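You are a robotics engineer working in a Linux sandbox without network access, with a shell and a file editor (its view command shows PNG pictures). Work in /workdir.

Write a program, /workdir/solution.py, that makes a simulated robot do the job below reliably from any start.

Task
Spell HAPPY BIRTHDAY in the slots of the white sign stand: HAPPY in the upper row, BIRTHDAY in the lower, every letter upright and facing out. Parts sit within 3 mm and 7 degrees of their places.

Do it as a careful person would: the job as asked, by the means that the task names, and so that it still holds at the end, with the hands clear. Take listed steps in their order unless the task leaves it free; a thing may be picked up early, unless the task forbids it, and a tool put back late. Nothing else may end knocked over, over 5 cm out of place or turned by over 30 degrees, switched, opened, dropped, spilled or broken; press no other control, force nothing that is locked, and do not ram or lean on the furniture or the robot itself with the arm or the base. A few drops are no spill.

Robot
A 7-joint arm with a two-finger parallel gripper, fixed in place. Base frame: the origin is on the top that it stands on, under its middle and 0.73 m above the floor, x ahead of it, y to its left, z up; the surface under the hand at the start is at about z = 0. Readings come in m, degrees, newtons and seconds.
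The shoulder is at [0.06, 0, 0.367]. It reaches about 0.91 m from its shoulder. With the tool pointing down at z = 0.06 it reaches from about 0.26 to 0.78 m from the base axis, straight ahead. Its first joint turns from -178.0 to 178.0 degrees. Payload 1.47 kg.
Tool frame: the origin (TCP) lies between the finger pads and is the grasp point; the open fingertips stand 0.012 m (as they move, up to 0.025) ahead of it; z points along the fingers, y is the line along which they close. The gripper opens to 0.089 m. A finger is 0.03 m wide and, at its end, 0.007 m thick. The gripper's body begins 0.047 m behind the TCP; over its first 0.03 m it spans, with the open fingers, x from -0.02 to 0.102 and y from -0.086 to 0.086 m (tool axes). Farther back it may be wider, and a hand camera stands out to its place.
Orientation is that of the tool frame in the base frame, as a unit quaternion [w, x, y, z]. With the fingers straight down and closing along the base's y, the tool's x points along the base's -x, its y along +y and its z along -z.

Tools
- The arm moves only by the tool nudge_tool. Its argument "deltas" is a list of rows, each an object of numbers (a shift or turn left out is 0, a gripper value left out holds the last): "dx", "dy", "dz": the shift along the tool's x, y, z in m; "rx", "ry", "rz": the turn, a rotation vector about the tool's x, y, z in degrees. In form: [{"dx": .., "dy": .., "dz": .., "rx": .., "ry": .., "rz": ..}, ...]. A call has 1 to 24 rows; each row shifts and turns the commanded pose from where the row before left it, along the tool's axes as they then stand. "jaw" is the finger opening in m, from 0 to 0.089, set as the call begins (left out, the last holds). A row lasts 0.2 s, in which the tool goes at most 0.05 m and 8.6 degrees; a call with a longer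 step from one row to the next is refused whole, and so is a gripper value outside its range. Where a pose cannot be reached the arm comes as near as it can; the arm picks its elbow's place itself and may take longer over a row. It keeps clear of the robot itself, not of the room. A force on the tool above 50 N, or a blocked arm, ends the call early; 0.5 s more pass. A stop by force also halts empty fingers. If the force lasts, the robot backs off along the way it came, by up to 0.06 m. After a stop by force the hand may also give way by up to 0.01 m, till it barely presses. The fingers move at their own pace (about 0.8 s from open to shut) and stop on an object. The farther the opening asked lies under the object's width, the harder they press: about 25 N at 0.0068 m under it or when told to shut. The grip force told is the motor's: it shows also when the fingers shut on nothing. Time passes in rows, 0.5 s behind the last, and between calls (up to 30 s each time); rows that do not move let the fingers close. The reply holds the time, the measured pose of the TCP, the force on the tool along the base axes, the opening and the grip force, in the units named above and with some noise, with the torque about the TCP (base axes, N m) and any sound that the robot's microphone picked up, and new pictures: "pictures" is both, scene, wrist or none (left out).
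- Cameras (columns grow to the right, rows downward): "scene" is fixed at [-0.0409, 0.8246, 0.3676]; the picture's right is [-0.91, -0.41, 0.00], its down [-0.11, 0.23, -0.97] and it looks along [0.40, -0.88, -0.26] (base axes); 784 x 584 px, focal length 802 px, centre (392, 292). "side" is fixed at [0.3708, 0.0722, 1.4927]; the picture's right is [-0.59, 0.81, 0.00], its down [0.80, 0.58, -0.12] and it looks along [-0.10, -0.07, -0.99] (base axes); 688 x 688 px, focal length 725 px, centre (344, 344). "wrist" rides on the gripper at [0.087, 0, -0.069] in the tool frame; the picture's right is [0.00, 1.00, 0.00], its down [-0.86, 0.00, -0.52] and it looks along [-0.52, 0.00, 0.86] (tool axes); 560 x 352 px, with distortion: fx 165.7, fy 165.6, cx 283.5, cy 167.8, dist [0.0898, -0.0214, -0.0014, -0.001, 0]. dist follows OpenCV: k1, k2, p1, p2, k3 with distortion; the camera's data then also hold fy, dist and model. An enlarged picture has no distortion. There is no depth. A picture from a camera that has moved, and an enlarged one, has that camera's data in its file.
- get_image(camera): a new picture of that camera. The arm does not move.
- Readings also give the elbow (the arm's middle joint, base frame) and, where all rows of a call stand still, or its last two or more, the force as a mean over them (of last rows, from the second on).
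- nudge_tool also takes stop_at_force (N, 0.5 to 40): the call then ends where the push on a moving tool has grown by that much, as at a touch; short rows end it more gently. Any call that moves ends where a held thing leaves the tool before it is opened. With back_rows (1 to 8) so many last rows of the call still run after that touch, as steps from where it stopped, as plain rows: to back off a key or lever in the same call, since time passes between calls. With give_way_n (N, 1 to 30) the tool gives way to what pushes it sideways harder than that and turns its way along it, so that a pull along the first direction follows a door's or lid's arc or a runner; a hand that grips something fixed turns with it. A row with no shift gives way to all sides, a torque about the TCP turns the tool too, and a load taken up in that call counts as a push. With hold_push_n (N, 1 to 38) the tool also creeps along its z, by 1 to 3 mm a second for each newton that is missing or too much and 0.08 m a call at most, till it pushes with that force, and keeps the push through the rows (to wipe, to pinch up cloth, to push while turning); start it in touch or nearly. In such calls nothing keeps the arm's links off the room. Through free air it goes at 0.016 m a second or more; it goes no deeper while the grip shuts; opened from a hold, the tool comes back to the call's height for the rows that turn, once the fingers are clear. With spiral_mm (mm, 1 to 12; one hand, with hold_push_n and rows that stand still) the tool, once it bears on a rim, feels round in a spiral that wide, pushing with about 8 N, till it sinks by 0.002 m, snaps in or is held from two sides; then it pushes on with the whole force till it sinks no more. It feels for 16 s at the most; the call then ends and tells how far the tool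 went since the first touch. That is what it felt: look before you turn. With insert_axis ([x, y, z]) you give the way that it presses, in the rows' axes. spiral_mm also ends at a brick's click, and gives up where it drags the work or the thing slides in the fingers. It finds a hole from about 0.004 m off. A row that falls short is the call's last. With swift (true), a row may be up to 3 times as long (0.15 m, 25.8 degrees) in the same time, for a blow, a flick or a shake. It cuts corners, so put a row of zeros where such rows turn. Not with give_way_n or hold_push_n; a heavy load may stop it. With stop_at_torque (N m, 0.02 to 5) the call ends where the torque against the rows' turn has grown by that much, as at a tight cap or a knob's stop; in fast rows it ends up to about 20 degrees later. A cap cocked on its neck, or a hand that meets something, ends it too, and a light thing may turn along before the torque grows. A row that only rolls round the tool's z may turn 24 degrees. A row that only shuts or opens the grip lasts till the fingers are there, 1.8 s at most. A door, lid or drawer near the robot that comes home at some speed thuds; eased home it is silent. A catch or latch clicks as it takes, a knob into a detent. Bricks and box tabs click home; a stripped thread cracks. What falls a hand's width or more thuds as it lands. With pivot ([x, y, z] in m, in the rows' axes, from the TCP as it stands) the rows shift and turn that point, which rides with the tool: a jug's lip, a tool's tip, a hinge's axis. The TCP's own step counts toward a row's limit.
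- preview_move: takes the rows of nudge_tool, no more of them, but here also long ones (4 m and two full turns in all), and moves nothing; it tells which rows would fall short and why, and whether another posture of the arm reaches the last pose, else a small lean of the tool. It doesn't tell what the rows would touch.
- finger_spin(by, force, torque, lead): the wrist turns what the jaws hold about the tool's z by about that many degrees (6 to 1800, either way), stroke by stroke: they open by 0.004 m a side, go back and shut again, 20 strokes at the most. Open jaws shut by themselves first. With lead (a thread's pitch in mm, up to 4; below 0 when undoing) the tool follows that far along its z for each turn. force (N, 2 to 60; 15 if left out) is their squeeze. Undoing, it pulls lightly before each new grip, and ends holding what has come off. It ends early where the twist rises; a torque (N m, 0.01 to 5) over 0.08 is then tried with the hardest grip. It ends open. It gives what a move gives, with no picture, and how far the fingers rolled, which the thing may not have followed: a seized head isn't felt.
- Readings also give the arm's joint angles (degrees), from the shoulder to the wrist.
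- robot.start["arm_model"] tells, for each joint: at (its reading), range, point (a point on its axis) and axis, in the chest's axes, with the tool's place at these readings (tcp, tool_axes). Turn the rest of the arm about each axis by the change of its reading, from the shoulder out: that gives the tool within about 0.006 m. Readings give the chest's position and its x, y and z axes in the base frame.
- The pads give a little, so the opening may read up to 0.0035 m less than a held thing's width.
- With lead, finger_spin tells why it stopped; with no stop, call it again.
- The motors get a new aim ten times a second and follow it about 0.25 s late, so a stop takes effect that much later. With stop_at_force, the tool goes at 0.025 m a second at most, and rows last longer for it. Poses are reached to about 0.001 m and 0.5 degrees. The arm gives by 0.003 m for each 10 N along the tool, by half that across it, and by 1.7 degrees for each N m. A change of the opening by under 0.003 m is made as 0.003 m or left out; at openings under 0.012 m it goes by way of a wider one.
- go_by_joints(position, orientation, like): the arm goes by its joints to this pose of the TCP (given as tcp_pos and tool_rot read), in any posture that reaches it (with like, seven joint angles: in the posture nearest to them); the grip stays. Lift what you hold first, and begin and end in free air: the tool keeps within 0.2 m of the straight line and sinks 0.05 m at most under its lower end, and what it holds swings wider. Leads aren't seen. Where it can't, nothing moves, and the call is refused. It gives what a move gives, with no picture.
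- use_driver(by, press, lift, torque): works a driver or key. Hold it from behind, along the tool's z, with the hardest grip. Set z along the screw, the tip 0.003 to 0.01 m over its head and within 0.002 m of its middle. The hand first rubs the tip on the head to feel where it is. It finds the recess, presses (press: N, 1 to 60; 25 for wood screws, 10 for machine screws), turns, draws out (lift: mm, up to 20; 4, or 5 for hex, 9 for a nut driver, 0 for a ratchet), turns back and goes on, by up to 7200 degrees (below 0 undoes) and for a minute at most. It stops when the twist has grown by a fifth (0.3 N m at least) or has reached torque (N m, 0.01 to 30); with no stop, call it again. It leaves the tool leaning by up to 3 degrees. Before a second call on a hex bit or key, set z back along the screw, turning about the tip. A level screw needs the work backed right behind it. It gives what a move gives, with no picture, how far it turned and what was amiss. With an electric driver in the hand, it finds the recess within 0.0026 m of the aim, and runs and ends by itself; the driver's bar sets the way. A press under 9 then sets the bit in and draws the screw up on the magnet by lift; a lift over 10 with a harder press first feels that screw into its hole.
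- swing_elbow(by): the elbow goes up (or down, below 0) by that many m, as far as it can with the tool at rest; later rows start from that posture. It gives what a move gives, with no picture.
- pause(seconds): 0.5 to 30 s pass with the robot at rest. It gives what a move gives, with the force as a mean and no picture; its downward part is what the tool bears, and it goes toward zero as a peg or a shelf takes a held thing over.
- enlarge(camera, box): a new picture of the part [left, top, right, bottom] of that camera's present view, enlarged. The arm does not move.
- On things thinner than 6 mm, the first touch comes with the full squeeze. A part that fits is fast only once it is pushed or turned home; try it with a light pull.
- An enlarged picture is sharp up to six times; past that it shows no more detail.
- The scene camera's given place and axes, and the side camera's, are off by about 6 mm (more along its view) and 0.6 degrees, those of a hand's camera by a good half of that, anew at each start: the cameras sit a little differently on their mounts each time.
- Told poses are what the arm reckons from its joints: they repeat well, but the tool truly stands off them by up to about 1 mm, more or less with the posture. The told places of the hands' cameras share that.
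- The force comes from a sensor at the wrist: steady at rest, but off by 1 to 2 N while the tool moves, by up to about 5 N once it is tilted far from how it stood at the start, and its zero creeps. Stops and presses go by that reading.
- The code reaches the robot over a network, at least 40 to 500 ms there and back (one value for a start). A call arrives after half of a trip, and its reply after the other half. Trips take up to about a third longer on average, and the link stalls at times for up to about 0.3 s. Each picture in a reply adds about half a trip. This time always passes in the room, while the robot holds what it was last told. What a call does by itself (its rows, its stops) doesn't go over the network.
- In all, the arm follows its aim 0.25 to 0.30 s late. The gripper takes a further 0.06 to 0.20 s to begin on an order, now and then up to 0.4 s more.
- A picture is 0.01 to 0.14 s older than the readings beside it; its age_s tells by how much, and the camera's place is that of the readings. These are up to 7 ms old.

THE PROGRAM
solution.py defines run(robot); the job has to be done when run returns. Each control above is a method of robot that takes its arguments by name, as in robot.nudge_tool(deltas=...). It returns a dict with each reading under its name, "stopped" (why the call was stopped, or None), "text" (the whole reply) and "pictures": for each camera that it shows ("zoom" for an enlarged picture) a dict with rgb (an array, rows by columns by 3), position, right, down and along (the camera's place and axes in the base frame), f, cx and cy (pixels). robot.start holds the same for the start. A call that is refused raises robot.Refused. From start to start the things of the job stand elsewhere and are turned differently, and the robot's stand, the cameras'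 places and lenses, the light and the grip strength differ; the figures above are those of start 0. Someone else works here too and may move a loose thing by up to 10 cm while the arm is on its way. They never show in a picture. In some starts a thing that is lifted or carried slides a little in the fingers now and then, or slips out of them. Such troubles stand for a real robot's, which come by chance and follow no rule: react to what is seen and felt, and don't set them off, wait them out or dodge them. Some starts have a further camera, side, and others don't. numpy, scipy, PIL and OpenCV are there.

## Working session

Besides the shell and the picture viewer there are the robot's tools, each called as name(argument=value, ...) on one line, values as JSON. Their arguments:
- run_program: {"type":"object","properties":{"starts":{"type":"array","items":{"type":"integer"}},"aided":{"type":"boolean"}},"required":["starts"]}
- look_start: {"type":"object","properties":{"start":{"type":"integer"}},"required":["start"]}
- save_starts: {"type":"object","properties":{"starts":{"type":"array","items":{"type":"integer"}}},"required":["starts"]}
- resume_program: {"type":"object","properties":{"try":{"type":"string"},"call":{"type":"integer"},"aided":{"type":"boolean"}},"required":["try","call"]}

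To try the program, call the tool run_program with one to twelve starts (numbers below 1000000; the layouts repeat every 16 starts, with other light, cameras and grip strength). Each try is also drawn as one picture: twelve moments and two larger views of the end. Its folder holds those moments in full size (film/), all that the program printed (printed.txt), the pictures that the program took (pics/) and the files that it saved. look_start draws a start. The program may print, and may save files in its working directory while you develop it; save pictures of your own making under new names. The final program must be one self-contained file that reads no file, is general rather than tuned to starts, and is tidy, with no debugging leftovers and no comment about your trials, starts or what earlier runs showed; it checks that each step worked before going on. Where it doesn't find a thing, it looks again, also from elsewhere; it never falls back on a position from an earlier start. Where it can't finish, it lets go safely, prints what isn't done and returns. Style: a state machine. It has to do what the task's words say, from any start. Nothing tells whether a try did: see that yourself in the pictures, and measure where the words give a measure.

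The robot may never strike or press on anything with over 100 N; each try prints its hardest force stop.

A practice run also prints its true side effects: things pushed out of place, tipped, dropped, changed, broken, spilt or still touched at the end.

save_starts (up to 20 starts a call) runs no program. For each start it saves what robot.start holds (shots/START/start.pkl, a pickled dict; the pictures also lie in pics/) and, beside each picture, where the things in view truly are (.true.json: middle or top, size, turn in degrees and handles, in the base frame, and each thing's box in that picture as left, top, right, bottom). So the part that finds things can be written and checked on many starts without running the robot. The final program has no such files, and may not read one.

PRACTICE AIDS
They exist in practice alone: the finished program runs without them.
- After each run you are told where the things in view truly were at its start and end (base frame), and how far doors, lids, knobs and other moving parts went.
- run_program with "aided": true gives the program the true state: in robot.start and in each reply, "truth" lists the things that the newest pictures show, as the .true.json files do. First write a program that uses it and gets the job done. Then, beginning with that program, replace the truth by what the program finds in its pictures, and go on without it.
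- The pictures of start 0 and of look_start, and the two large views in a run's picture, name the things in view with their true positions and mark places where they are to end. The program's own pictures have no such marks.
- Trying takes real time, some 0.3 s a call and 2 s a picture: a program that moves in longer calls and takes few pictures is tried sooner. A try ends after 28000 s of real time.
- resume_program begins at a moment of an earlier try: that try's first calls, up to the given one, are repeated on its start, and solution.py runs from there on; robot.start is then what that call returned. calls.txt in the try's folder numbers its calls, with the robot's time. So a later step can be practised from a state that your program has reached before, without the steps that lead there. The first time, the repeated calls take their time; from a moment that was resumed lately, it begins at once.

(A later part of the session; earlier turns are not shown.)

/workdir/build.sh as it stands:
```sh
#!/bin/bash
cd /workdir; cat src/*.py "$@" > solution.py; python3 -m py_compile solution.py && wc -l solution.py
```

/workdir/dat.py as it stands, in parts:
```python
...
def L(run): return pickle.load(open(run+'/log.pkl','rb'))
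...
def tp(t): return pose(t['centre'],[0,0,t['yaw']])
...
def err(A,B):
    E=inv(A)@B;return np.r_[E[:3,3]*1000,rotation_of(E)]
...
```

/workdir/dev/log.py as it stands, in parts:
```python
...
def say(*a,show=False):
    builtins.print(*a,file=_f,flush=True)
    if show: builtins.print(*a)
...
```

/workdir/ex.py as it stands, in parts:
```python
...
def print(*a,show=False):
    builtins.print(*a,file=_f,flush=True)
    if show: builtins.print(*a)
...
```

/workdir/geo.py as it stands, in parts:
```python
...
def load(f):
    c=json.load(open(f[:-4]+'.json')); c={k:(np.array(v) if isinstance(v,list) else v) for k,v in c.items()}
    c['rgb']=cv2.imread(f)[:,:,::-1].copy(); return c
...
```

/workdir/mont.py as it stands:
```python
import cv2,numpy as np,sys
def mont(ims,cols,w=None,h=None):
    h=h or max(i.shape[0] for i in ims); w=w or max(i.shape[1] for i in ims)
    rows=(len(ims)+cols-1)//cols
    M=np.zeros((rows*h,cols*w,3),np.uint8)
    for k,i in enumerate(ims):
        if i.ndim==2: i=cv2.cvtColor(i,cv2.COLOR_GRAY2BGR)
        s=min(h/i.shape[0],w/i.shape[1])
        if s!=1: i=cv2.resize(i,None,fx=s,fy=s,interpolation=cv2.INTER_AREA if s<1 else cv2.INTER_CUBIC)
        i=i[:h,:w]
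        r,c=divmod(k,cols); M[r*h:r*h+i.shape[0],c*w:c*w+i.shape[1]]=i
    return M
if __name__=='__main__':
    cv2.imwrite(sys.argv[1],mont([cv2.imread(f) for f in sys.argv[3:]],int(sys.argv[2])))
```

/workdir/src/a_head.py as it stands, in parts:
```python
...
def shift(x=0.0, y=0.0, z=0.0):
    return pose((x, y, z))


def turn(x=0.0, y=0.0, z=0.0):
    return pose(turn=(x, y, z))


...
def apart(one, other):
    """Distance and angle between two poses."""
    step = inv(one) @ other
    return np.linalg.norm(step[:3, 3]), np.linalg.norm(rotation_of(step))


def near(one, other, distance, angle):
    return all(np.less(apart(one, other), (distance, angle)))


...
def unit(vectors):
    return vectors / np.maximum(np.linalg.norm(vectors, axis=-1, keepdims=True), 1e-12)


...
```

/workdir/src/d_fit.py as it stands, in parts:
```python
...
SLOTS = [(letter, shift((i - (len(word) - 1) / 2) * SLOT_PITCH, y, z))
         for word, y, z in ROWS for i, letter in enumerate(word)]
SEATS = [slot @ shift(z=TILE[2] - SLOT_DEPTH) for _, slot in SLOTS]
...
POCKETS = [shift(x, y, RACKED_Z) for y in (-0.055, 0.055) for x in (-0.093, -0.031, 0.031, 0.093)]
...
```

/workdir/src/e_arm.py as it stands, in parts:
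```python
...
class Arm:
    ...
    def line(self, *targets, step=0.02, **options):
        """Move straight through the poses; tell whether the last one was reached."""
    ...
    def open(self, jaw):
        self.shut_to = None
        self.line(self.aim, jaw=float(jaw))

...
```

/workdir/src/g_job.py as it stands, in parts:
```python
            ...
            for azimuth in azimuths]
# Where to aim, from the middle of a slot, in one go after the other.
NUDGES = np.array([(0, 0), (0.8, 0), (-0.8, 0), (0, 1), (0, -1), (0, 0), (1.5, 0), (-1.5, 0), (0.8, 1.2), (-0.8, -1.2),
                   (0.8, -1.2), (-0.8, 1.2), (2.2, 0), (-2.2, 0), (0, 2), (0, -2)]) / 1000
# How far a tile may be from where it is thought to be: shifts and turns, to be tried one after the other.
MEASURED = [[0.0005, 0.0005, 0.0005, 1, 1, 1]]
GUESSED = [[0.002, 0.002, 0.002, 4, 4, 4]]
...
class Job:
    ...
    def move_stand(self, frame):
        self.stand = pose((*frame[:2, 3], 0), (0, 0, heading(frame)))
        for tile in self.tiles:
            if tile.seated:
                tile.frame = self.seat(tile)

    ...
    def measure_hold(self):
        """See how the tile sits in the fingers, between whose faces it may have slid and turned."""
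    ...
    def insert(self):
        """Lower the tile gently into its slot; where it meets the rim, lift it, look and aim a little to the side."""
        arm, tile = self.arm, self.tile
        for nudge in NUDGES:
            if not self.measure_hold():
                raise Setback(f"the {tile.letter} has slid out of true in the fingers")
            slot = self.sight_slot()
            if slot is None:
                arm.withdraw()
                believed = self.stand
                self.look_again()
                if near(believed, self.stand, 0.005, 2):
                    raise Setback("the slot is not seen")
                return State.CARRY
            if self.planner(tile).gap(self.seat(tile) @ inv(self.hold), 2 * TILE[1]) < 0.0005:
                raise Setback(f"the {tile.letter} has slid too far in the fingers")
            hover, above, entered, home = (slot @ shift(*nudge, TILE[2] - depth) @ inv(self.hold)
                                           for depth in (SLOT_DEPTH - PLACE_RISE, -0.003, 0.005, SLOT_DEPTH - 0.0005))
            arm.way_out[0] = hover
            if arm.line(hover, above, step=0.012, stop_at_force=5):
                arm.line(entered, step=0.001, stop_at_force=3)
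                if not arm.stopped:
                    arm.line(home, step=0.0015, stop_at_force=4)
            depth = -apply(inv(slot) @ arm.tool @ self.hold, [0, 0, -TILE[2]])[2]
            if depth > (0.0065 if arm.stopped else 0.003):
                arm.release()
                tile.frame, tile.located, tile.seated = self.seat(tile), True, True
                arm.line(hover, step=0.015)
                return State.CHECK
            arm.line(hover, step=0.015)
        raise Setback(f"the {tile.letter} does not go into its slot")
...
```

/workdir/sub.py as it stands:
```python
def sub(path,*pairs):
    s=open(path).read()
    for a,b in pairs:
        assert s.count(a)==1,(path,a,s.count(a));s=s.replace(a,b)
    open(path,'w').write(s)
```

```bash
cd /workdir && python3 - <<'E'
import re
for s in (45,46,36):
    blocks=re.split(r'\n(?=\d+ t )',open('runs/023_start%d/log.txt'%s).read())
    for k,b in enumerate(blocks):
        if ' INSERT ' in b.split('\n')[0] and 'does not go' in b:
            print(s,b.split('\n')[0])
            for l in b.split('\n'):
                if 'nudge_tool' in l: print('  ',re.sub(r'stopped in row (\d+): .*? \[',r'row \1 [',l)[:170])
            for b2 in blocks[k+1:k+12]:
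                print(b2.split('\n')[0])
                if ' INSERT ' in b2.split('\n')[0]:
                    for l in b2.split('\n'):
                        if 'nudge_tool' in l: print('  ',re.sub(r'stopped in row (\d+): .*? \[',r'row \1 [',l)[:170])
                    break
E
```

```text
45 52 t 122.4 INSERT 0 [ 24.  -5.  -3. 164. 161. -25. 126.]
       56 nudge_tool row 6 [0.2103, -0.0002, 0.072] F [0.0, -0.1, -0.4] T [0.01, -0.01, 0.0] 0.012
       61 nudge_tool row 7 [0.2098, -0.0014, 0.0717] F [-0.4, 0.0, -0.8] T [0.0, -0.01, 0.01] 0.012
       66 nudge_tool row 7 [0.2098, 0.0005, 0.0716] F [0.0, -0.5, -0.8] T [0.05, 0.0, 0.0] 0.012
       71 nudge_tool row 8 [0.2108, -0.0001, 0.0732] F [-0.2, 0.1, -0.6] T [-0.02, -0.04, 0.0] 0.012
       76 nudge_tool row 7 [0.2092, -0.0006, 0.0713] F [-0.1, -0.3, -0.3] T [0.02, -0.05, 0.01] 0.012
       81 nudge_tool row 8 [0.209, -0.0011, 0.0702] F [-0.2, 0.2, -0.3] T [0.01, -0.02, 0.0] 0.012
       86 nudge_tool row 6 [0.21, -0.0019, 0.0721] F [-0.3, 0.0, -0.1] T [-0.01, -0.04, 0.02] 0.012
       91 nudge_tool row 7 [0.2093, 0.0011, 0.0721] F [-0.1, -0.3, -0.6] T [0.02, -0.01, 0.0] 0.012
       96 nudge_tool row 6 [0.2116, -0.0008, 0.0728] F [-0.2, -0.4, -0.8] T [0.04, -0.04, 0.0] 0.012
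       101 nudge_tool row 8 [0.2089, -0.0007, 0.0711] F [0.0, -0.3, -0.6] T [-0.01, -0.04, 0.01] 0.012
       106 nudge_tool row 5 [0.2072, -0.0024, 0.0728] F [-0.2, 0.1, 0.3] T [0.0, -0.05, 0.01] 0.012
       111 nudge_tool row 5 [0.2116, 0.0002, 0.0727] F [-0.2, -0.4, -0.5] T [0.04, -0.02, 0.0] 0.012
       116 nudge_tool row 6 [0.2099, -0.0036, 0.0736] F [-0.2, 0.0, 0.0] T [-0.04, 0.0, 0.0] 0.012
       121 nudge_tool row 7 [0.2095, 0.0011, 0.0738] F [0.1, -0.3, -0.3] T [0.01, 0.03, 0.0] 0.012
       126 nudge_tool row 5 [0.212, -0.0009, 0.0743] F [-0.4, -0.4, -0.1] T [0.01, -0.04, 0.01] 0.012
       131 nudge_tool row 6 [0.2087, -0.0006, 0.0732] F [0.3, -0.4, 1.3] T [0.04, -0.05, 0.0] 0.012
132 t 266.3 BACK_OFF 0 [  4.  -5.  16. 163. 164. -25. 123.]
133 t 267.8 PUT_DOWN 0 [  6. -18.   9. 162. 172. -38. 108.]
147 t 299.6 CHOOSE 0 [ 28.   7.  13. 134. -16.  37. -98.]
147 t 299.6 EXAMINE 0 [ 28.   7.  13. 134. -16.  37. -98.]
159 t 325.4 CHOOSE 0 [ 43.  27.  -1. 109.  -3.  52. -18.]
159 t 325.4 PICK 0 [ 43.  27.  -1. 109.  -3.  52. -18.]
165 t 342.0 CARRY 0 [  27.   10.    8.  128.    8.   45. -122.]
169 t 352.7 INSERT 0 [ -32.   -4.   10.  163. -161.  -26.   49.]
       173 nudge_tool None [0.2092, -0.0021, 0.0695] F [0.4, -0.5, -0.8] T [0.09, 0.05, 0.01] 0.012
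       174 nudge_tool None [0.2092, -0.0022, 0.0634] F [-0.2, -0.2, -0.4] T [0.02, -0.05, 0.0] 0.012
46 263 t 506.4 INSERT 8 [-56. -25.  -0. 169.  -0.  36. -76.]
       267 nudge_tool row 8 [0.2101, -0.2192, 0.114] F [-0.1, -0.2, -0.3] T [0.04, -0.01, 0.0] 0.012
       272 nudge_tool row 6 [0.2116, -0.2193, 0.1151] F [0.0, -0.6, 1.0] T [0.03, -0.05, 0.0] 0.012
       277 nudge_tool row 9 [0.2083, -0.2192, 0.1132] F [0.1, -0.3, -0.6] T [0.04, 0.0, 0.0] 0.012
       282 nudge_tool row 8 [0.2099, -0.2182, 0.114] F [0.1, -0.4, 0.4] T [0.0, 0.01, 0.0] 0.012
       287 nudge_tool row 7 [0.2102, -0.2195, 0.1139] F [-0.2, -0.2, -0.3] T [0.03, 0.03, 0.0] 0.012
       292 nudge_tool row 8 [0.2098, -0.2186, 0.1141] F [-0.1, -0.1, 0.0] T [0.03, 0.01, 0.01] 0.012
       297 nudge_tool row 7 [0.2127, -0.2184, 0.1149] F [0.3, -0.6, 0.2] T [0.06, -0.01, 0.0] 0.012
       302 nudge_tool row 7 [0.2082, -0.2193, 0.1137] F [0.5, -0.3, -0.1] T [0.02, -0.03, 0.0] 0.012
       307 nudge_tool row 7 [0.2106, -0.217, 0.1147] F [0.2, -0.2, -0.3] T [0.03, 0.0, 0.01] 0.012
       312 nudge_tool row 9 [0.2102, -0.2199, 0.1131] F [0.1, -0.3, -0.2] T [0.03, -0.01, 0.0] 0.012
       317 nudge_tool row 7 [0.2113, -0.2203, 0.1144] F [0.2, -0.2, -0.5] T [0.03, 0.0, 0.0] 0.012
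       322 nudge_tool row 8 [0.2088, -0.2189, 0.1131] F [0.8, -1.4, -1.2] T [-0.01, 0.0, 0.0] 0.012
       327 nudge_tool row 8 [0.2119, -0.2172, 0.1147] F [0.0, -0.6, -0.3] T [0.09, -0.05, -0.01] 0.012
       332 nudge_tool row 8 [0.2086, -0.2189, 0.1125] F [1.3, 0.2, -1.3] T [0.1, -0.09, -0.01] 0.012
       337 nudge_tool row 7 [0.2092, -0.2172, 0.1147] F [0.6, -0.4, -0.3] T [0.06, 0.05, 0.01] 0.012
       342 nudge_tool row 7 [0.2101, -0.2209, 0.1144] F [0.3, 0.2, 0.1] T [0.05, 0.05, 0.01] 0.012
343 t 638.8 BACK_OFF 8 [-42. -24. -16. 168. -11.  37. -69.]
344 t 639.7 PUT_DOWN 8 [-42. -28. -16. 168. -11.  40. -69.]
352 t 654.8 CHOOSE 8 [  10.    3.   12.  138.   -2.   39. -128.]
352 t 654.8 EXAMINE 8 [  10.    3.   12.  138.   -2.   39. -128.]
364 t 678.7 CHOOSE 8 [ 26.  20.   2. 120.  -7.  47. -28.]
364 t 678.7 PICK 8 [ 26.  20.   2. 120.  -7.  47. -28.]
370 t 691.5 CARRY 8 [ 23.   4.  -2. 138.   0.  39.  50.]
372 t 695.0 INSERT 8 [-56. -25.   0. 169.   0.  36. 103.]
       376 nudge_tool None [0.2072, -0.2202, 0.1115] F [0.3, -0.5, -0.7] T [0.07, 0.01, 0.01] 0.012
       377 nudge_tool None [0.2073, -0.2205, 0.1053] F [0.4, -0.6, -0.5] T [0.09, 0.02, 0.0] 0.012
36 59 t 128.9 INSERT 0 [ 23.  -9. -14. 168. 156. -25. 125.]
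       75 nudge_tool row 6 [0.1961, -0.0426, 0.0755] F [-0.3, -0.1, 0.2] T [0.0, -0.03, 0.02] 0.012
       96 nudge_tool row 6 [0.1958, -0.044, 0.0753] F [0.1, 0.1, 0.3] T [0.0, 0.02, 0.01] 0.012
       109 nudge_tool row 7 [0.1961, -0.0408, 0.0751] F [-0.1, 0.0, 1.0] T [0.0, -0.01, 0.02] 0.012
       122 nudge_tool row 3 [0.1968, -0.0416, 0.0787] F [-0.1, 0.3, 0.2] T [-0.04, -0.01, 0.01] 0.012
127 t 200.2 BACK_OFF 0 [ 64. -13. -45. 170. 140. -30. 151.]
128 t 201.4 PUT_DOWN 0 [ 59. -33. -42. 168. 141. -49. 146.]
142 t 228.5 CHOOSE 0 [  27.    4.    5.  140.  -18.   33. -104.]
142 t 228.5 EXAMINE 0 [  27.    4.    5.  140.  -18.   33. -104.]
154 t 250.2 CHOOSE 0 [ 36.  24.  -2. 114.  -4.  50. -23.]
154 t 250.2 PICK 0 [ 36.  24.  -2. 114.  -4.  50. -23.]
160 t 264.2 CARRY 0 [  20.    8.    7.  131.    8.   45. -129.]
164 t 273.7 INSERT 0 [ -43.   -4.    6.  163. -164.  -26.   41.]
       168 nudge_tool None [0.1948, -0.0396, 0.0695] F [0.0, -0.2, 0.4] T [0.01, 0.01, 0.01] 0.012
       169 nudge_tool None [0.1953, -0.0399, 0.0639] F [-0.2, 0.0, 0.4] T [0.0, -0.04, 0.01] 0.012
```

```bash
cd /workdir && cat > /tmp/t43.py <<'E'
from dat import *
cases=pickle.load(open('/tmp/hold_cases.pkl','rb'))
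rows=[]
for c in cases:
    r0,r1=c['r0'],c['r1'];t=c['t']
    pre=r0['tool']@r0['hold'];post=r1['tool']@r1['hold']
    sx=np.sign(r0['hold'][0,0])
    def ty(F):
        z=F[:3,2];x=r0['tool'][:3,0].copy();x[2]=0;x=unit(x);y=np.cross([0,0,1],x);return np.degrees(z@x),np.degrees(z@y)
    rows.append([c['start'],r0['place'],c['n'],t['tilt'],*ty(pre),*ty(post),(t['foot_top_z'][1]-t['foot_top_z'][0])*1000])
a=np.array(rows);np.set_printoptions(precision=1)
for tl in np.unique(a[:,3]):
    m=a[:,3]==tl;print('truth tilt',tl,m.sum(),'n',a[m,2].mean().round(1),'pre',a[m,4:6].mean(0),a[m,4:6].std(0),'post',a[m,6:8].mean(0),a[m,6:8].std(0), np.sort(a[m,6])[::max(1,m.sum()//14)])
for s in np.unique(a[:,0]):
    m=a[:,0]==s;print(s,a[m,3],a[m,6])
E
python3 - < /tmp/t43.py
```

```text
truth tilt 0.0 14 n 2.1 pre [-0.1 -0. ] [0.1 0.1] post [-1.  0.] [0.6 0.1] [-2.4 -1.8 -1.7 -1.4 -1.2 -1.1 -1.1 -1.  -1.  -0.8 -0.7 -0.6  0.1  0.1]
truth tilt 1.0 121 n 2.1 pre [ 0. -0.] [0.1 0.1] post [-1.1  0. ] [1.  0.2] [-3.1 -2.5 -2.4 -2.1 -2.  -1.9 -1.6 -1.1 -0.9 -0.7 -0.6 -0.4 -0.2 -0.1  0.2  1.4]
truth tilt 2.0 25 n 3.8 pre [ 0. -0.] [0.1 0.1] post [-1.1 -0.1] [1.8 0.2] [-3.8 -3.2 -3.1 -2.9 -2.9 -2.9 -2.7 -2.7 -2.7 -2.4 -2.4 -2.1 -1.5 -0.8 -0.2 -0.1  0.1  0.2  0.4  0.4  0.4  1.1  1.3  1.6  2.1]
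32.0 [1. 1. 1. 1. 0. 1. 2. 0. 1. 2. 2. 1. 1.] [-2.2 -2.1 -2.5 -2.1 -0.8 -2.6  2.1 -1.1  0.2  0.4  1.3  0.2 -2.1]
33.0 [0. 1. 1. 2. 1. 1. 1. 1. 1. 1. 2. 1. 1. 2.] [-1.2 -1.4 -2.7 -2.7 -2.  -2.4  0.2 -2.5 -2.  -2.  -2.7 -2.2 -0.4 -2.9]
34.0 [0. 0. 2. 1. 1. 2. 1. 1. 1. 1. 1. 1. 1.] [-0.6 -2.4 -0.8 -1.9 -2.9 -2.9 -2.3 -2.7 -1.2 -0.2 -2.5 -1.9 -1.9]
35.0 [1. 1. 1. 1. 1. 1. 1. 1. 1. 1. 1. 1. 2.] [-0.6 -0.1 -1.2 -0.8 -0.1  0.1 -0.  -0.6  0.2 -0.6 -0.6 -1.6 -2.7]
36.0 [2. 1. 2. 1. 1. 2. 1. 2. 1. 1. 1. 1. 1. 1.] [-3.1 -0.2 -2.1 -2.  -0.1 -1.5 -1.6  0.4 -2.  -1.9 -0.9 -0.2 -0.6 -2.1]
37.0 [1. 1. 1. 1. 1. 1. 2. 2. 1. 1. 1. 1. 1.] [-1.9 -1.7 -1.  -0.6 -1.9 -1.3 -2.4 -2.4 -1.6 -1.9 -2.5 -0.4 -0.7]
38.0 [1. 1. 1. 1. 0. 1. 1. 1. 1. 0. 1. 1. 1.] [-0.7 -1.2 -1.8 -0.   0.1 -0.3 -0.  -0.1 -1.1  0.1 -0.2 -0.1 -1. ]
39.0 [1. 1. 1. 1. 1. 1. 2. 1. 2. 1. 1. 1. 1.] [-0.8 -1.  -2.3 -2.5  0.5 -0.1  0.2  1.1  1.1 -0.9 -0.1  0.5 -1. ]
42.0 [1. 2. 0. 0. 1. 1. 1. 1. 0. 0. 0. 1. 2.] [-0.7 -3.2 -1.  -1.8 -0.9  1.4 -0.4 -1.9 -1.1 -0.7 -1.  -0.7 -3.8]
45.0 [2. 0. 1. 1. 2. 1. 1. 1. 1. 2. 1. 1. 0. 1.] [-0.1 -1.7 -1.5 -2.8 -2.9 -1.1 -2.5 -0.2 -1.9  1.6 -1.6  0.9 -1.4 -2.1]
46.0 [1. 1. 2. 1. 1. 1. 1. 1. 2. 1. 1. 1. 1. 1.] [-1.9 -2.2  0.1 -2.7 -2.5 -0.3 -0.3 -2.1  0.4 -2.1 -0.2 -0.3 -2.4 -2.5]
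47.0 [1. 1. 2. 1. 1. 1. 1. 1. 1. 1. 1. 1. 1.] [-0.4 -3.1 -0.2 -0.8 -0.7 -0.5 -0.2 -0.6 -0.6 -0.6 -0.6 -0.5 -0.9]
```

```bash
cd /workdir && cat >> /tmp/t43.py <<'E'
print('extent',[(tl,a[a[:,3]==tl,8].mean().round(2)) for tl in (0,1,2)])
for lo,hi in ((-4,-2),(-2,-1),(-1,0),(0,3)):
    m=(a[:,6]>lo)&(a[:,6]<=hi);print(lo,hi,m.sum(),a[m,8].mean().round(2),a[m,3].mean().round(2),a[m,2].mean().round(2),(a[m,2]==1).mean().round(2))
import collections
print(collections.Counter((t['tilt'],round(t['centre'][2],3),tuple(t['foot_top_z'])) for c in cases for t in c['r1']['truth'] if 'letter' in t['name'] and t['centre'][2]<.085).most_common(14))
# by colour
for p in range(13):
    m=a[:,1]==p;print(p,SLOTS[p][0],a[m,6].mean().round(1),a[m,6].std().round(1),a[m,3].mean().round(1),a[m,8].mean().round(2))
E
python3 - < /tmp/t43.py | tail -19
```

```text
extent [(0, np.float64(52.21)), (1, np.float64(52.5)), (2, np.float64(52.76))]
-4 -2 43 52.63 1.26 2.14 0.6
-2 -1 39 52.36 0.85 1.85 0.54
-1 0 57 52.47 0.98 2.68 0.42
0 3 21 52.71 1.33 3.1 0.48
[((0, 0.035, (0.009, 0.061)), 1132), ((0, 0.038, (0.012, 0.064)), 824), ((0, 0.08, (0.054, 0.106)), 120), ((0, 0.01, (0.0, 0.019)), 30), ((2, 0.04, (0.014, 0.067)), 24), ((2, 0.037, (0.011, 0.063)), 21), ((2, 0.014, (0.0, 0.028)), 2)]
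0 B -1.2 0.8 0.9 52.33
1 I -2.0 0.9 1.1 52.67
2 R -1.5 0.9 1.2 52.58
3 T -1.5 1.0 1.0 52.67
4 H -1.2 1.0 0.9 52.42
5 D -0.9 1.3 1.1 52.83
6 A -0.5 1.3 1.3 52.5
7 Y -1.4 1.1 1.0 52.5
8 H -0.6 1.2 1.2 52.46
9 A -0.8 0.8 1.0 52.25
10 P -0.7 1.2 1.0 52.58
11 P -0.8 0.8 0.9 52.58
12 Y -2.0 0.9 1.2 52.42
```

```bash
cd /workdir && ls runs/023_start32 runs/023_start32/film | head -40; cat runs/023_start32/printed.txt | head; cat > /tmp/t44.py <<'E'
from dat import *
for run in sorted(glob.glob('runs/023_*')):
    log=L(run)
    T=[t for r in log[-4:] for t in r['truth']]
    st=[t for t in T if 'sign' in t['name']][0];S=tp(st);S[2,3]=0
    out=[]
    for seat in SEATS:
        t=min([t for t in T if 'letter tile' in t['name']],key=lambda t:np.linalg.norm(t['centre']-(S@seat)[:3,3]))
        e=err(S@seat,tp(t));out.append([np.linalg.norm(e[:3]),e[2],t['tilt'],e[5]])
    o=np.array(out);print(run,np.abs(o).max(0), np.argmax(o[:,1]))
E
python3 - < /tmp/t44.py
```

```text
runs/023_start32:
calls.txt
film
film.png
log.pkl
log.txt
pics
printed.txt
solution.py

runs/023_start32/film:
00_0s.png
01_23s.png
02_71s.png
03_98s.png
04_126s.png
05_185s.png
06_235s.png
07_333s.png
08_424s.png
09_524s.png
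10_720s.png
11_784s.png
  !! 143 pick 3 Dropped the tile has slipped out of the fingers [0.27 0.33 0.19]
PICK: the tile has slipped out of the fingers
  !! 195 put_down 3 Dropped the tile has slipped out of the fingers [0.44 0.33 0.14]
PUT_DOWN: the tile has slipped out of the fingers
end 454 784.4 13 [2]
runs/023_start32 [1.39 0.   0.   1.  ] 0
runs/023_start33 [1.67 0.   0.   1.  ] 8
runs/023_start34 [1.42 0.   0.   1.  ] 8
runs/023_start35 [1.37 0.   0.   0.  ] 0
runs/023_start36 [1.26 0.   0.   1.  ] 8
runs/023_start37 [1.12 0.   0.   1.  ] 0
runs/023_start38 [1.26 0.   0.   1.  ] 0
runs/023_start39 [1.4 0.  0.  1. ] 0
runs/023_start42 [1.92 0.   0.   1.  ] 0
runs/023_start45 [1.45 0.   0.   1.  ] 8
runs/023_start46 [0.82 0.   0.   0.  ] 0
runs/023_start47 [0.95 0.   0.   1.  ] 0
```

```bash
cd /workdir && cat > /tmp/t45.py <<'E'
from dat import *
import collections
cases=pickle.load(open('/tmp/hold_cases.pkl','rb'))
print([(c['start'],c['r0']['place'],t['centre'],t['yaw'],t['foot_top_z']) for c in cases for t in c['r1']['truth'] if 'letter' in t['name'] and t['centre'][2]<.085 and t['tilt']==2][::3])
E
python3 - < /tmp/t45.py; cat dev/drops2.py; cat src/f_plan.py
```

```text
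[(42, np.int64(0), [0.324, -0.112, 0.037], -82.0, [0.011, 0.063]), (42, np.int64(0), [0.424, -0.036, 0.04], -82.0, [0.014, 0.067]), (42, np.int64(0), [0.416, 0.026, 0.04], -82.0, [0.014, 0.067]), (42, np.int64(1), [0.408, 0.087, 0.04], 98.0, [0.014, 0.067]), (42, np.int64(1), [0.433, -0.097, 0.04], -82.0, [0.014, 0.067]), (42, np.int64(2), [0.324, -0.112, 0.037], -82.0, [0.011, 0.063]), (42, np.int64(2), [0.433, -0.097, 0.04], -82.0, [0.014, 0.067]), (42, np.int64(3), [0.324, -0.112, 0.037], -82.0, [0.011, 0.063]), (42, np.int64(3), [0.416, 0.025, 0.04], -82.0, [0.014, 0.067]), (42, np.int64(4), [0.408, 0.087, 0.04], 98.0, [0.014, 0.067]), (42, np.int64(5), [0.408, 0.087, 0.04], 98.0, [0.014, 0.067]), (42, np.int64(6), [0.408, 0.087, 0.04], 98.0, [0.014, 0.067]), (42, np.int64(7), [0.408, 0.087, 0.04], 98.0, [0.014, 0.067]), (42, np.int64(8), [0.315, -0.05, 0.037], -82.0, [0.011, 0.063]), (42, np.int64(9), [0.315, -0.05, 0.037], -82.0, [0.011, 0.063]), (42, np.int64(10), [0.315, -0.05, 0.037], -82.0, [0.011, 0.063])]

_carry0=Job.carry;DROPPED=set();dice=None
def _carry(s):
    global dice,PLAN
    arm=s.arm;tile=s.tile
    if dice is None: dice=np.random.default_rng(int(abs(s.stand[1,3])*1e4));PLAN=set(dice.choice(13,4,replace=False))
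    if tile.place not in PLAN or tile.place in DROPPED: return _carry0(s)
    DROPPED.add(tile.place);seat=s.seat(tile);a=arm.tool[:3,3];G['state']='dropping'
    for _ in range(20):
        u=dice.uniform(0,1);P=shift(*((seat[:2,3]-a[:2])*u+dice.normal(0,.01,2)))@arm.tool
        if arm.visit([[P@turn(z=d)] for d in dice.permutation([0,30,-30,60,-60])]): break
    v=dice.normal(0,.03,2);arm.shut_to=None;arm.line(shift(*v)@arm.aim@turn(*dice.normal(0,4,3)),step=.012,jaw=.02)
    say(G['n'],'TEST DROP',tile.place,arm.tool[:3,3]);raise Dropped('test')
Job.carry=_carry


# ---------------------------------------------------------------- where to put the hand

# The camera, its strut, the box on the back of the gripper and the flange.
HAND_BOXES = [(shift(0.085, 0, -0.07), np.array([0.02, 0.018, 0.023])),
              (shift(0.055, 0, -0.11), np.array([0.02, 0.01, 0.025])),
              (shift(-0.045, 0, -0.11), np.array([0.01, 0.02, 0.02])),
              (shift(z=-0.21), np.array([0.04, 0.04, 0.056]))]
PICK_JAW = 0.034
PICK_RISE, PLACE_RISE = 0.051, 0.072
CLUTTER_TOP = 0.125
MAX_TILT = 62
# Places on a board's mat, and the ways in which a tile may stand or lie there.
SPOTS = [shift(x, y, 0.009) for y in (-0.122, 0) for x in (0, -0.07, 0.07)]
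STANDING = [turn(z=yaw) @ shift(z=TILE[2]) for yaw in range(0, 360, 30)]
LYING = [turn(z=yaw) @ shift(z=half) @ turn(x=90) @ turn(z=roll + flip)
         for yaw in (90, 270) for roll, half in ((0, TILE[1]), (90, TILE[0])) for flip in (0, 180)]
LYING_DRAWBACK = 400
# Ways in which the closing fingers may turn a tile that they cannot take squarely, the mildest first.
SKEWS = [[np.eye(4)], [turn(z=20), turn(z=-20)],
         [turn(z=40), turn(z=-40), turn(x=20), turn(x=-20), turn(y=20), turn(y=-20)]]
# How to take a tile: the tool's pose, the tile's pose once it is gripped, the opening, and the step up to the hover.
Take = collections.namedtuple("Take", "tool gripped jaw rise")


@functools.cache
def hand_points(jaw):
    """Points all over the hand, in the tool frame."""
    return np.concatenate([apply(frame, np.r_[face_points(half, max(0.007, half.min() / 3))[0], corners(half)])
                           for frame, half in [*gripper_boxes(jaw), *HAND_BOXES]])


def clearance(points, boxes):
    """How far the points keep from the table and the boxes, up to 0.02; below 0 where one lies inside."""
    low, high = points.min(0) - 0.02, points.max(0) + 0.02
    least = min(points[:, 2].min(), 0.02)
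    for frame, half in boxes:
        reach = np.abs(frame[:3, :3]) @ half
        if (frame[:3, 3] + reach > low).all() and (frame[:3, 3] - reach < high).all():
            least = min(least, (np.abs((points - frame[:3, 3]) @ frame[:3, :3]) - half).max(1).min())
    return least


def tightness(gap):
    """The drawback of passing things at this distance."""
    return np.inf if gap < 0.002 else 15000 * max(0.0055 - gap, 0)


def vantages(target, azimuth, distance, height, tilts=(0,), swings=(0, 25, -25)):
    """Paths of one pose each, from which the camera looks at a place from the given side."""
    camera = target @ turn(z=azimuth) @ shift(distance)
    return [[camera @ turn(z=swing) @ shift(-0.087, 0, height) @ DOWN @ turn(y=-tilt)]
            for tilt in tilts for swing in swings]


def approaches(tool, rise):
    """Paths (entry, hover, tool) from the travelling height to a pose. `rise` leads from that pose to the hover."""
    hover = shift(*rise) @ tool
    outward = unit(hover[:2, 3] - SHOULDER[:2])
    return [[shift(*outward * offset) @ at_height(hover, max(TRAVEL_Z, hover[2, 3])), hover, tool]
            for offset in (0, -0.04, 0.06, -0.08, -0.14)]


def least_cost(paths):
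    best = np.inf
    for path in paths:
        best = min(best, path_cost(path))
        if best < 40:
            break
    return best


def top_grips(tilt, side):
    """Tool poses in a tile's frame that take it by its faces from above, each with its drawback."""
    return [(3 * abs(tilt) + 5000 * abs(aside) + 6000 * higher,
             shift(aside, 0, 0.014 + higher) @ turn(z=side) @ DOWN @ turn(y=tilt) @ shift(z=-0.01))
            for aside in (0, 0.004, -0.004) for higher in (0, 0.007, 0.013)]


def width_in(grip):
    """How wide a tile is between the fingers."""
    return 2 * TILE[np.argmax(np.abs(grip[:3, 1]))]


def pad_contact(grip):
    """The points of a finger's pad, 4 square millimetres each, that touch the tile."""
    pad = np.mgrid[-14:15:2, :1, -29:0:2].reshape(3, -1).T / 1000 + [0, 0, tip_reach(width_in(grip))]
    points = apply(grip, pad)
    return points[(np.abs(points) < TILE).all(1)]


def opening_for(tool, frame):
    """The opening with which the fingers at a pose pass a tile."""
    points = apply(inv(tool) @ frame, face_points(TILE, 0.004)[0])
    between = points[(np.abs(points[:, 0]) < 0.019) & (points[:, 2] < TIP_SHUT + 0.003), 1]
    return min(round(2 * np.abs(between).max(initial=0) + JAW_PLAY, 3), JAW_MAX)


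def hinders(frame, take):
    """Whether a tile at this pose is in the way of a take."""
    hand = apply(take.tool, np.r_[hand_points(take.jaw), hand_points(width_in(inv(take.gripped) @ take.tool))])
    points = np.r_[hand, bounds([(take.gripped, TILE)], -0.004)]
    return any(clearance(points + take.rise * share, [(frame, TILE)]) < 0.0015 for share in (0, 0.3, 0.6))


class Planner:
    """Finds grips and resting places among the boxes and the clutter.

    It shuns the tool poses that have failed, and the grips for which any of the movable tiles would have to go.
    """

    def __init__(self, boxes, clutter, boards, failed, movable=()):
        self.boxes, self.clutter, self.boards = boxes, clutter, boards
        self.failed, self.movable = failed, movable
        self.sequels = {}

    def gap(self, tool, jaw):
        return clearance(apply(tool, hand_points(jaw)), self.boxes)

    def risk(self, tool):
        """The drawback of having the hand where unknown things may stand, or where it has failed before."""
        points = apply(tool, hand_points(PICK_JAW))
        crowding = lookup(self.clutter, cells(points[points[:, 2] < CLUTTER_TOP]) + 0.5).sum()
        return 0.5 * crowding + 150 * sum(near(tool, other, 0.01, 5) for other in self.failed)

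    def direct_take(self, start, end):
        """The best way to take an upright tile so that it can go straight to its end pose, or None."""
        best, lowest = None, 900
        for tilt, side in itertools.product((0, 8, -8, 16, -16, 24, -24, 32, -32), (0, 180)):
            if 3 * abs(tilt) + 30 > lowest:
                break
            cost, grip = min(((drawback + tightness(min(self.gap(start @ grip, PICK_JAW),
                                                        self.gap(end @ grip, 2 * TILE[1]))), grip)
                              for drawback, grip in top_grips(tilt, side)), key=first)
            for frame, rise in ((start, PICK_RISE), (end, PLACE_RISE)):
                if cost < lowest:
                    tool = frame @ grip
                    cost += min(self.risk(tool), 300) + least_cost(approaches(tool, frame[:3, 2] * rise))
            if cost < lowest:
                best, lowest = Take(start @ grip, start, PICK_JAW, start[:3, 2] * PICK_RISE), cost
        return best

    def way_up(self, tool, jaw, gripped):
        """A step by which the hand and the tile can leave a pose: straight up, else back along the fingers."""
        points = np.r_[apply(tool, hand_points(jaw)), bounds([(gripped, TILE)], -0.004)]
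        for rise in (np.array([0, 0, PICK_RISE]), -tool[:3, 2] * PLACE_RISE):
            if all(clearance(points + rise * share, self.boxes) > 0.001 for share in (0.3, 0.6, 1)):
                return rise
        return None

    def free_takes(self, frame, skew, to_stand):
        """The firm grips for which a tile in this pose leaves room: (drawback, Take)."""
        gripped = shift(*frame[:3, 3]) @ skew @ shift(*-frame[:3, 3]) @ frame
        for across, side, tilt, aside in itertools.product((np.eye(4), turn(z=90), turn(x=90)), (0, 180),
                                                           range(0, 360, 15), (0, 0.008, -0.008, 0.016, -0.016)):
            aim = across @ turn(z=side) @ DOWN @ turn(y=tilt) @ shift(aside)
            if lean(gripped @ aim @ DOWN) > MAX_TILT or to_stand and lean(aim @ DOWN) > MAX_TILT:
                continue
            for depth in np.arange(0.008, -0.025, -0.0015):
                grip = aim @ shift(z=depth - tip_reach(width_in(aim)))
                tool, contact = gripped @ grip, pad_contact(grip)
                if len(contact) < 14:
                    break
                jaw = opening_for(tool, frame)
                if self.gap(tool, width_in(aim)) > 0.0015 and self.gap(tool, jaw) > 0.0015:
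                    rise = self.way_up(tool, jaw, gripped)
                    if rise is not None:
                        take = Take(tool, gripped, jaw, rise)
                        drawback = 2500 / len(contact) + 4000 * np.linalg.norm(contact.mean(0)) + self.risk(tool)
                        yield drawback + 250 * sum(hinders(other, take) for other in self.movable), take
                        break

    def best_rest(self, grip, limit=1500, to_stand=False):
        """Where best to put down a tile that is held by this grip: (cost, the tile's pose or None)."""
        options, hand = [], hand_points(width_in(grip) + JAW_PLAY)
        for board, spot, rest in itertools.product(self.boards, SPOTS, STANDING if to_stand else STANDING + LYING):
            frame = board @ spot @ rest
            tool = frame @ grip
            if lean(tool @ DOWN) < MAX_TILT:
                gap = clearance(np.r_[apply(tool, hand), bounds([(frame, TILE)], 0.002)] + [0, 0, 0.008], self.boxes)
                stretch = 300 * abs(np.linalg.norm(frame[:2, 3] - SHOULDER[:2]) - 0.45)
                options.append((stretch + self.risk(tool) + tightness(gap - 0.002), frame))
        best = None
        for cost, frame in sorted(options, key=lambda option: option[0] + LYING_DRAWBACK * (lean(option[1]) > 45))[:40]:
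            lies = lean(frame) > 45
            if cost + LYING_DRAWBACK * lies + 40 < limit:
                cost += least_cost(approaches(frame @ grip, [0, 0, PICK_RISE])[:1])
                if lies and cost + LYING_DRAWBACK < limit:
                    cost += self.sequel(frame)
                elif lies:
                    continue
                if cost < limit:
                    limit, best = cost, frame
        return limit, best

    def sequel(self, frame):
        """The cost of standing up a tile that has been laid down in this pose."""
        if frame.tobytes() not in self.sequels:
            cost, take = self.righting_take(frame, to_stand=True)
            self.sequels[frame.tobytes()] = np.inf if take is None else max(cost + 100, LYING_DRAWBACK)
        return self.sequels[frame.tobytes()]

    def righting_take(self, frame, to_stand=False):
        """The best way to take a tile so as to stand it up in the open, now or with the next grip: (cost, Take)."""
        best, lowest = None, 700 if to_stand else 1800
        for skews in SKEWS[:1] if to_stand else SKEWS:
            options, tried = [], set()
            for cost, take in (option for skew in skews for option in self.free_takes(frame, skew, to_stand)):
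                grip = inv(take.gripped) @ take.tool
                options.append((cost + LYING_DRAWBACK * (lean(grip @ DOWN) > MAX_TILT), cost, take, grip))
            for hope, cost, take, grip in sorted(options, key=first):
                kind = tuple(take.tool[:3, :3].round(2).flat)
                if hope + 100 < lowest and kind not in tried:
                    tried.add(kind)
                    cost += least_cost(approaches(take.tool, take.rise))
                    rest_cost, rest = self.best_rest(grip, lowest - cost, to_stand)
                    if rest is not None:
                        best, lowest = take, cost + rest_cost
            if best is not None:
                break
        return lowest, best
```

```bash
cd /workdir && python3 - <<'E'
from sub import sub
sub('src/g_job.py',
("""        for nudge in NUDGES:
            if not self.measure_hold():""","""        for nudge, force in zip(NUDGES, TOUCH_FORCES):
            if not self.measure_hold():"""),
("""step=0.001, stop_at_force=3)
                if not arm.stopped:
                    arm.line(home, step=0.0015, stop_at_force=4)""","""step=0.001, stop_at_force=force)
                if not arm.stopped:
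                    arm.line(home, step=0.0015, stop_at_force=force + 1)"""),
("""# Where to aim, from the middle of a slot, in one go after the other.
""","""# Where to aim, from the middle of a slot, and at what push (N) to give up, in one go after the other.
"""),
("""(0, 2), (0, -2)]) / 1000
""","""(0, 2), (0, -2)]) / 1000
TOUCH_FORCES = [3.0] * 5 + [4.5] * 11
"""))
E
cat > dev/moves.py <<'E'

_carry1=Job.carry;_pick1=Job.pick;MOVED=set();dice2=None
def _disp(frame):
    a=dice2.uniform(0,6.28);d=dice2.uniform(.01,.1);return shift(*frame[:2,3])@shift(d*np.cos(a),d*np.sin(a))@turn(z=dice2.uniform(-20,20))@shift(*-frame[:2,3])
def _init(s):
    global dice2,WHEN
    if dice2 is None: dice2=np.random.default_rng(int(abs(s.stand[0,3])*1e4));WHEN=dice2.choice(13,4,replace=False)
def _carry2(s):
    _init(s);k=('s',s.tile.place)
    if s.tile.place in WHEN[:2] and k not in MOVED:
        MOVED.add(k)
        for _ in range(30):
            D=_disp(s.stand)
            if D[0,3]*0==0 and (D@s.seat(s.tile))[0,3]>.24 and np.linalg.norm((D@s.seat(s.tile))[:2,3])<.65: break
        say(G['n'],'TEST MOVE stand',s.tile.place,err(s.stand,D@s.stand),show=True);s.move_stand(D@s.stand)
    return _carry1(s)
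def _pick2(s):
    _init(s);k=('b',s.tile.place)
    if s.tile.place in WHEN[2:] and k not in MOVED:
        MOVED.add(k)
        i=min(range(len(s.boards)),key=lambda i:apart(s.boards[i],s.tile.frame)[0]);B=s.boards[i];D=_disp(B)
        say(G['n'],'TEST MOVE board',s.tile.place,err(B,D@B),show=True)
        for t in s.tiles:
            if any(near(t.frame,B@p,.012,181) for p in POCKETS): t.frame=D@t.frame
        s.boards[i]=D@B
    return _pick1(s)
Job.carry=_carry2;Job.pick=_pick2
E
./build.sh dev/log.py dev/moves.py
```

```text
1816 solution.py
```

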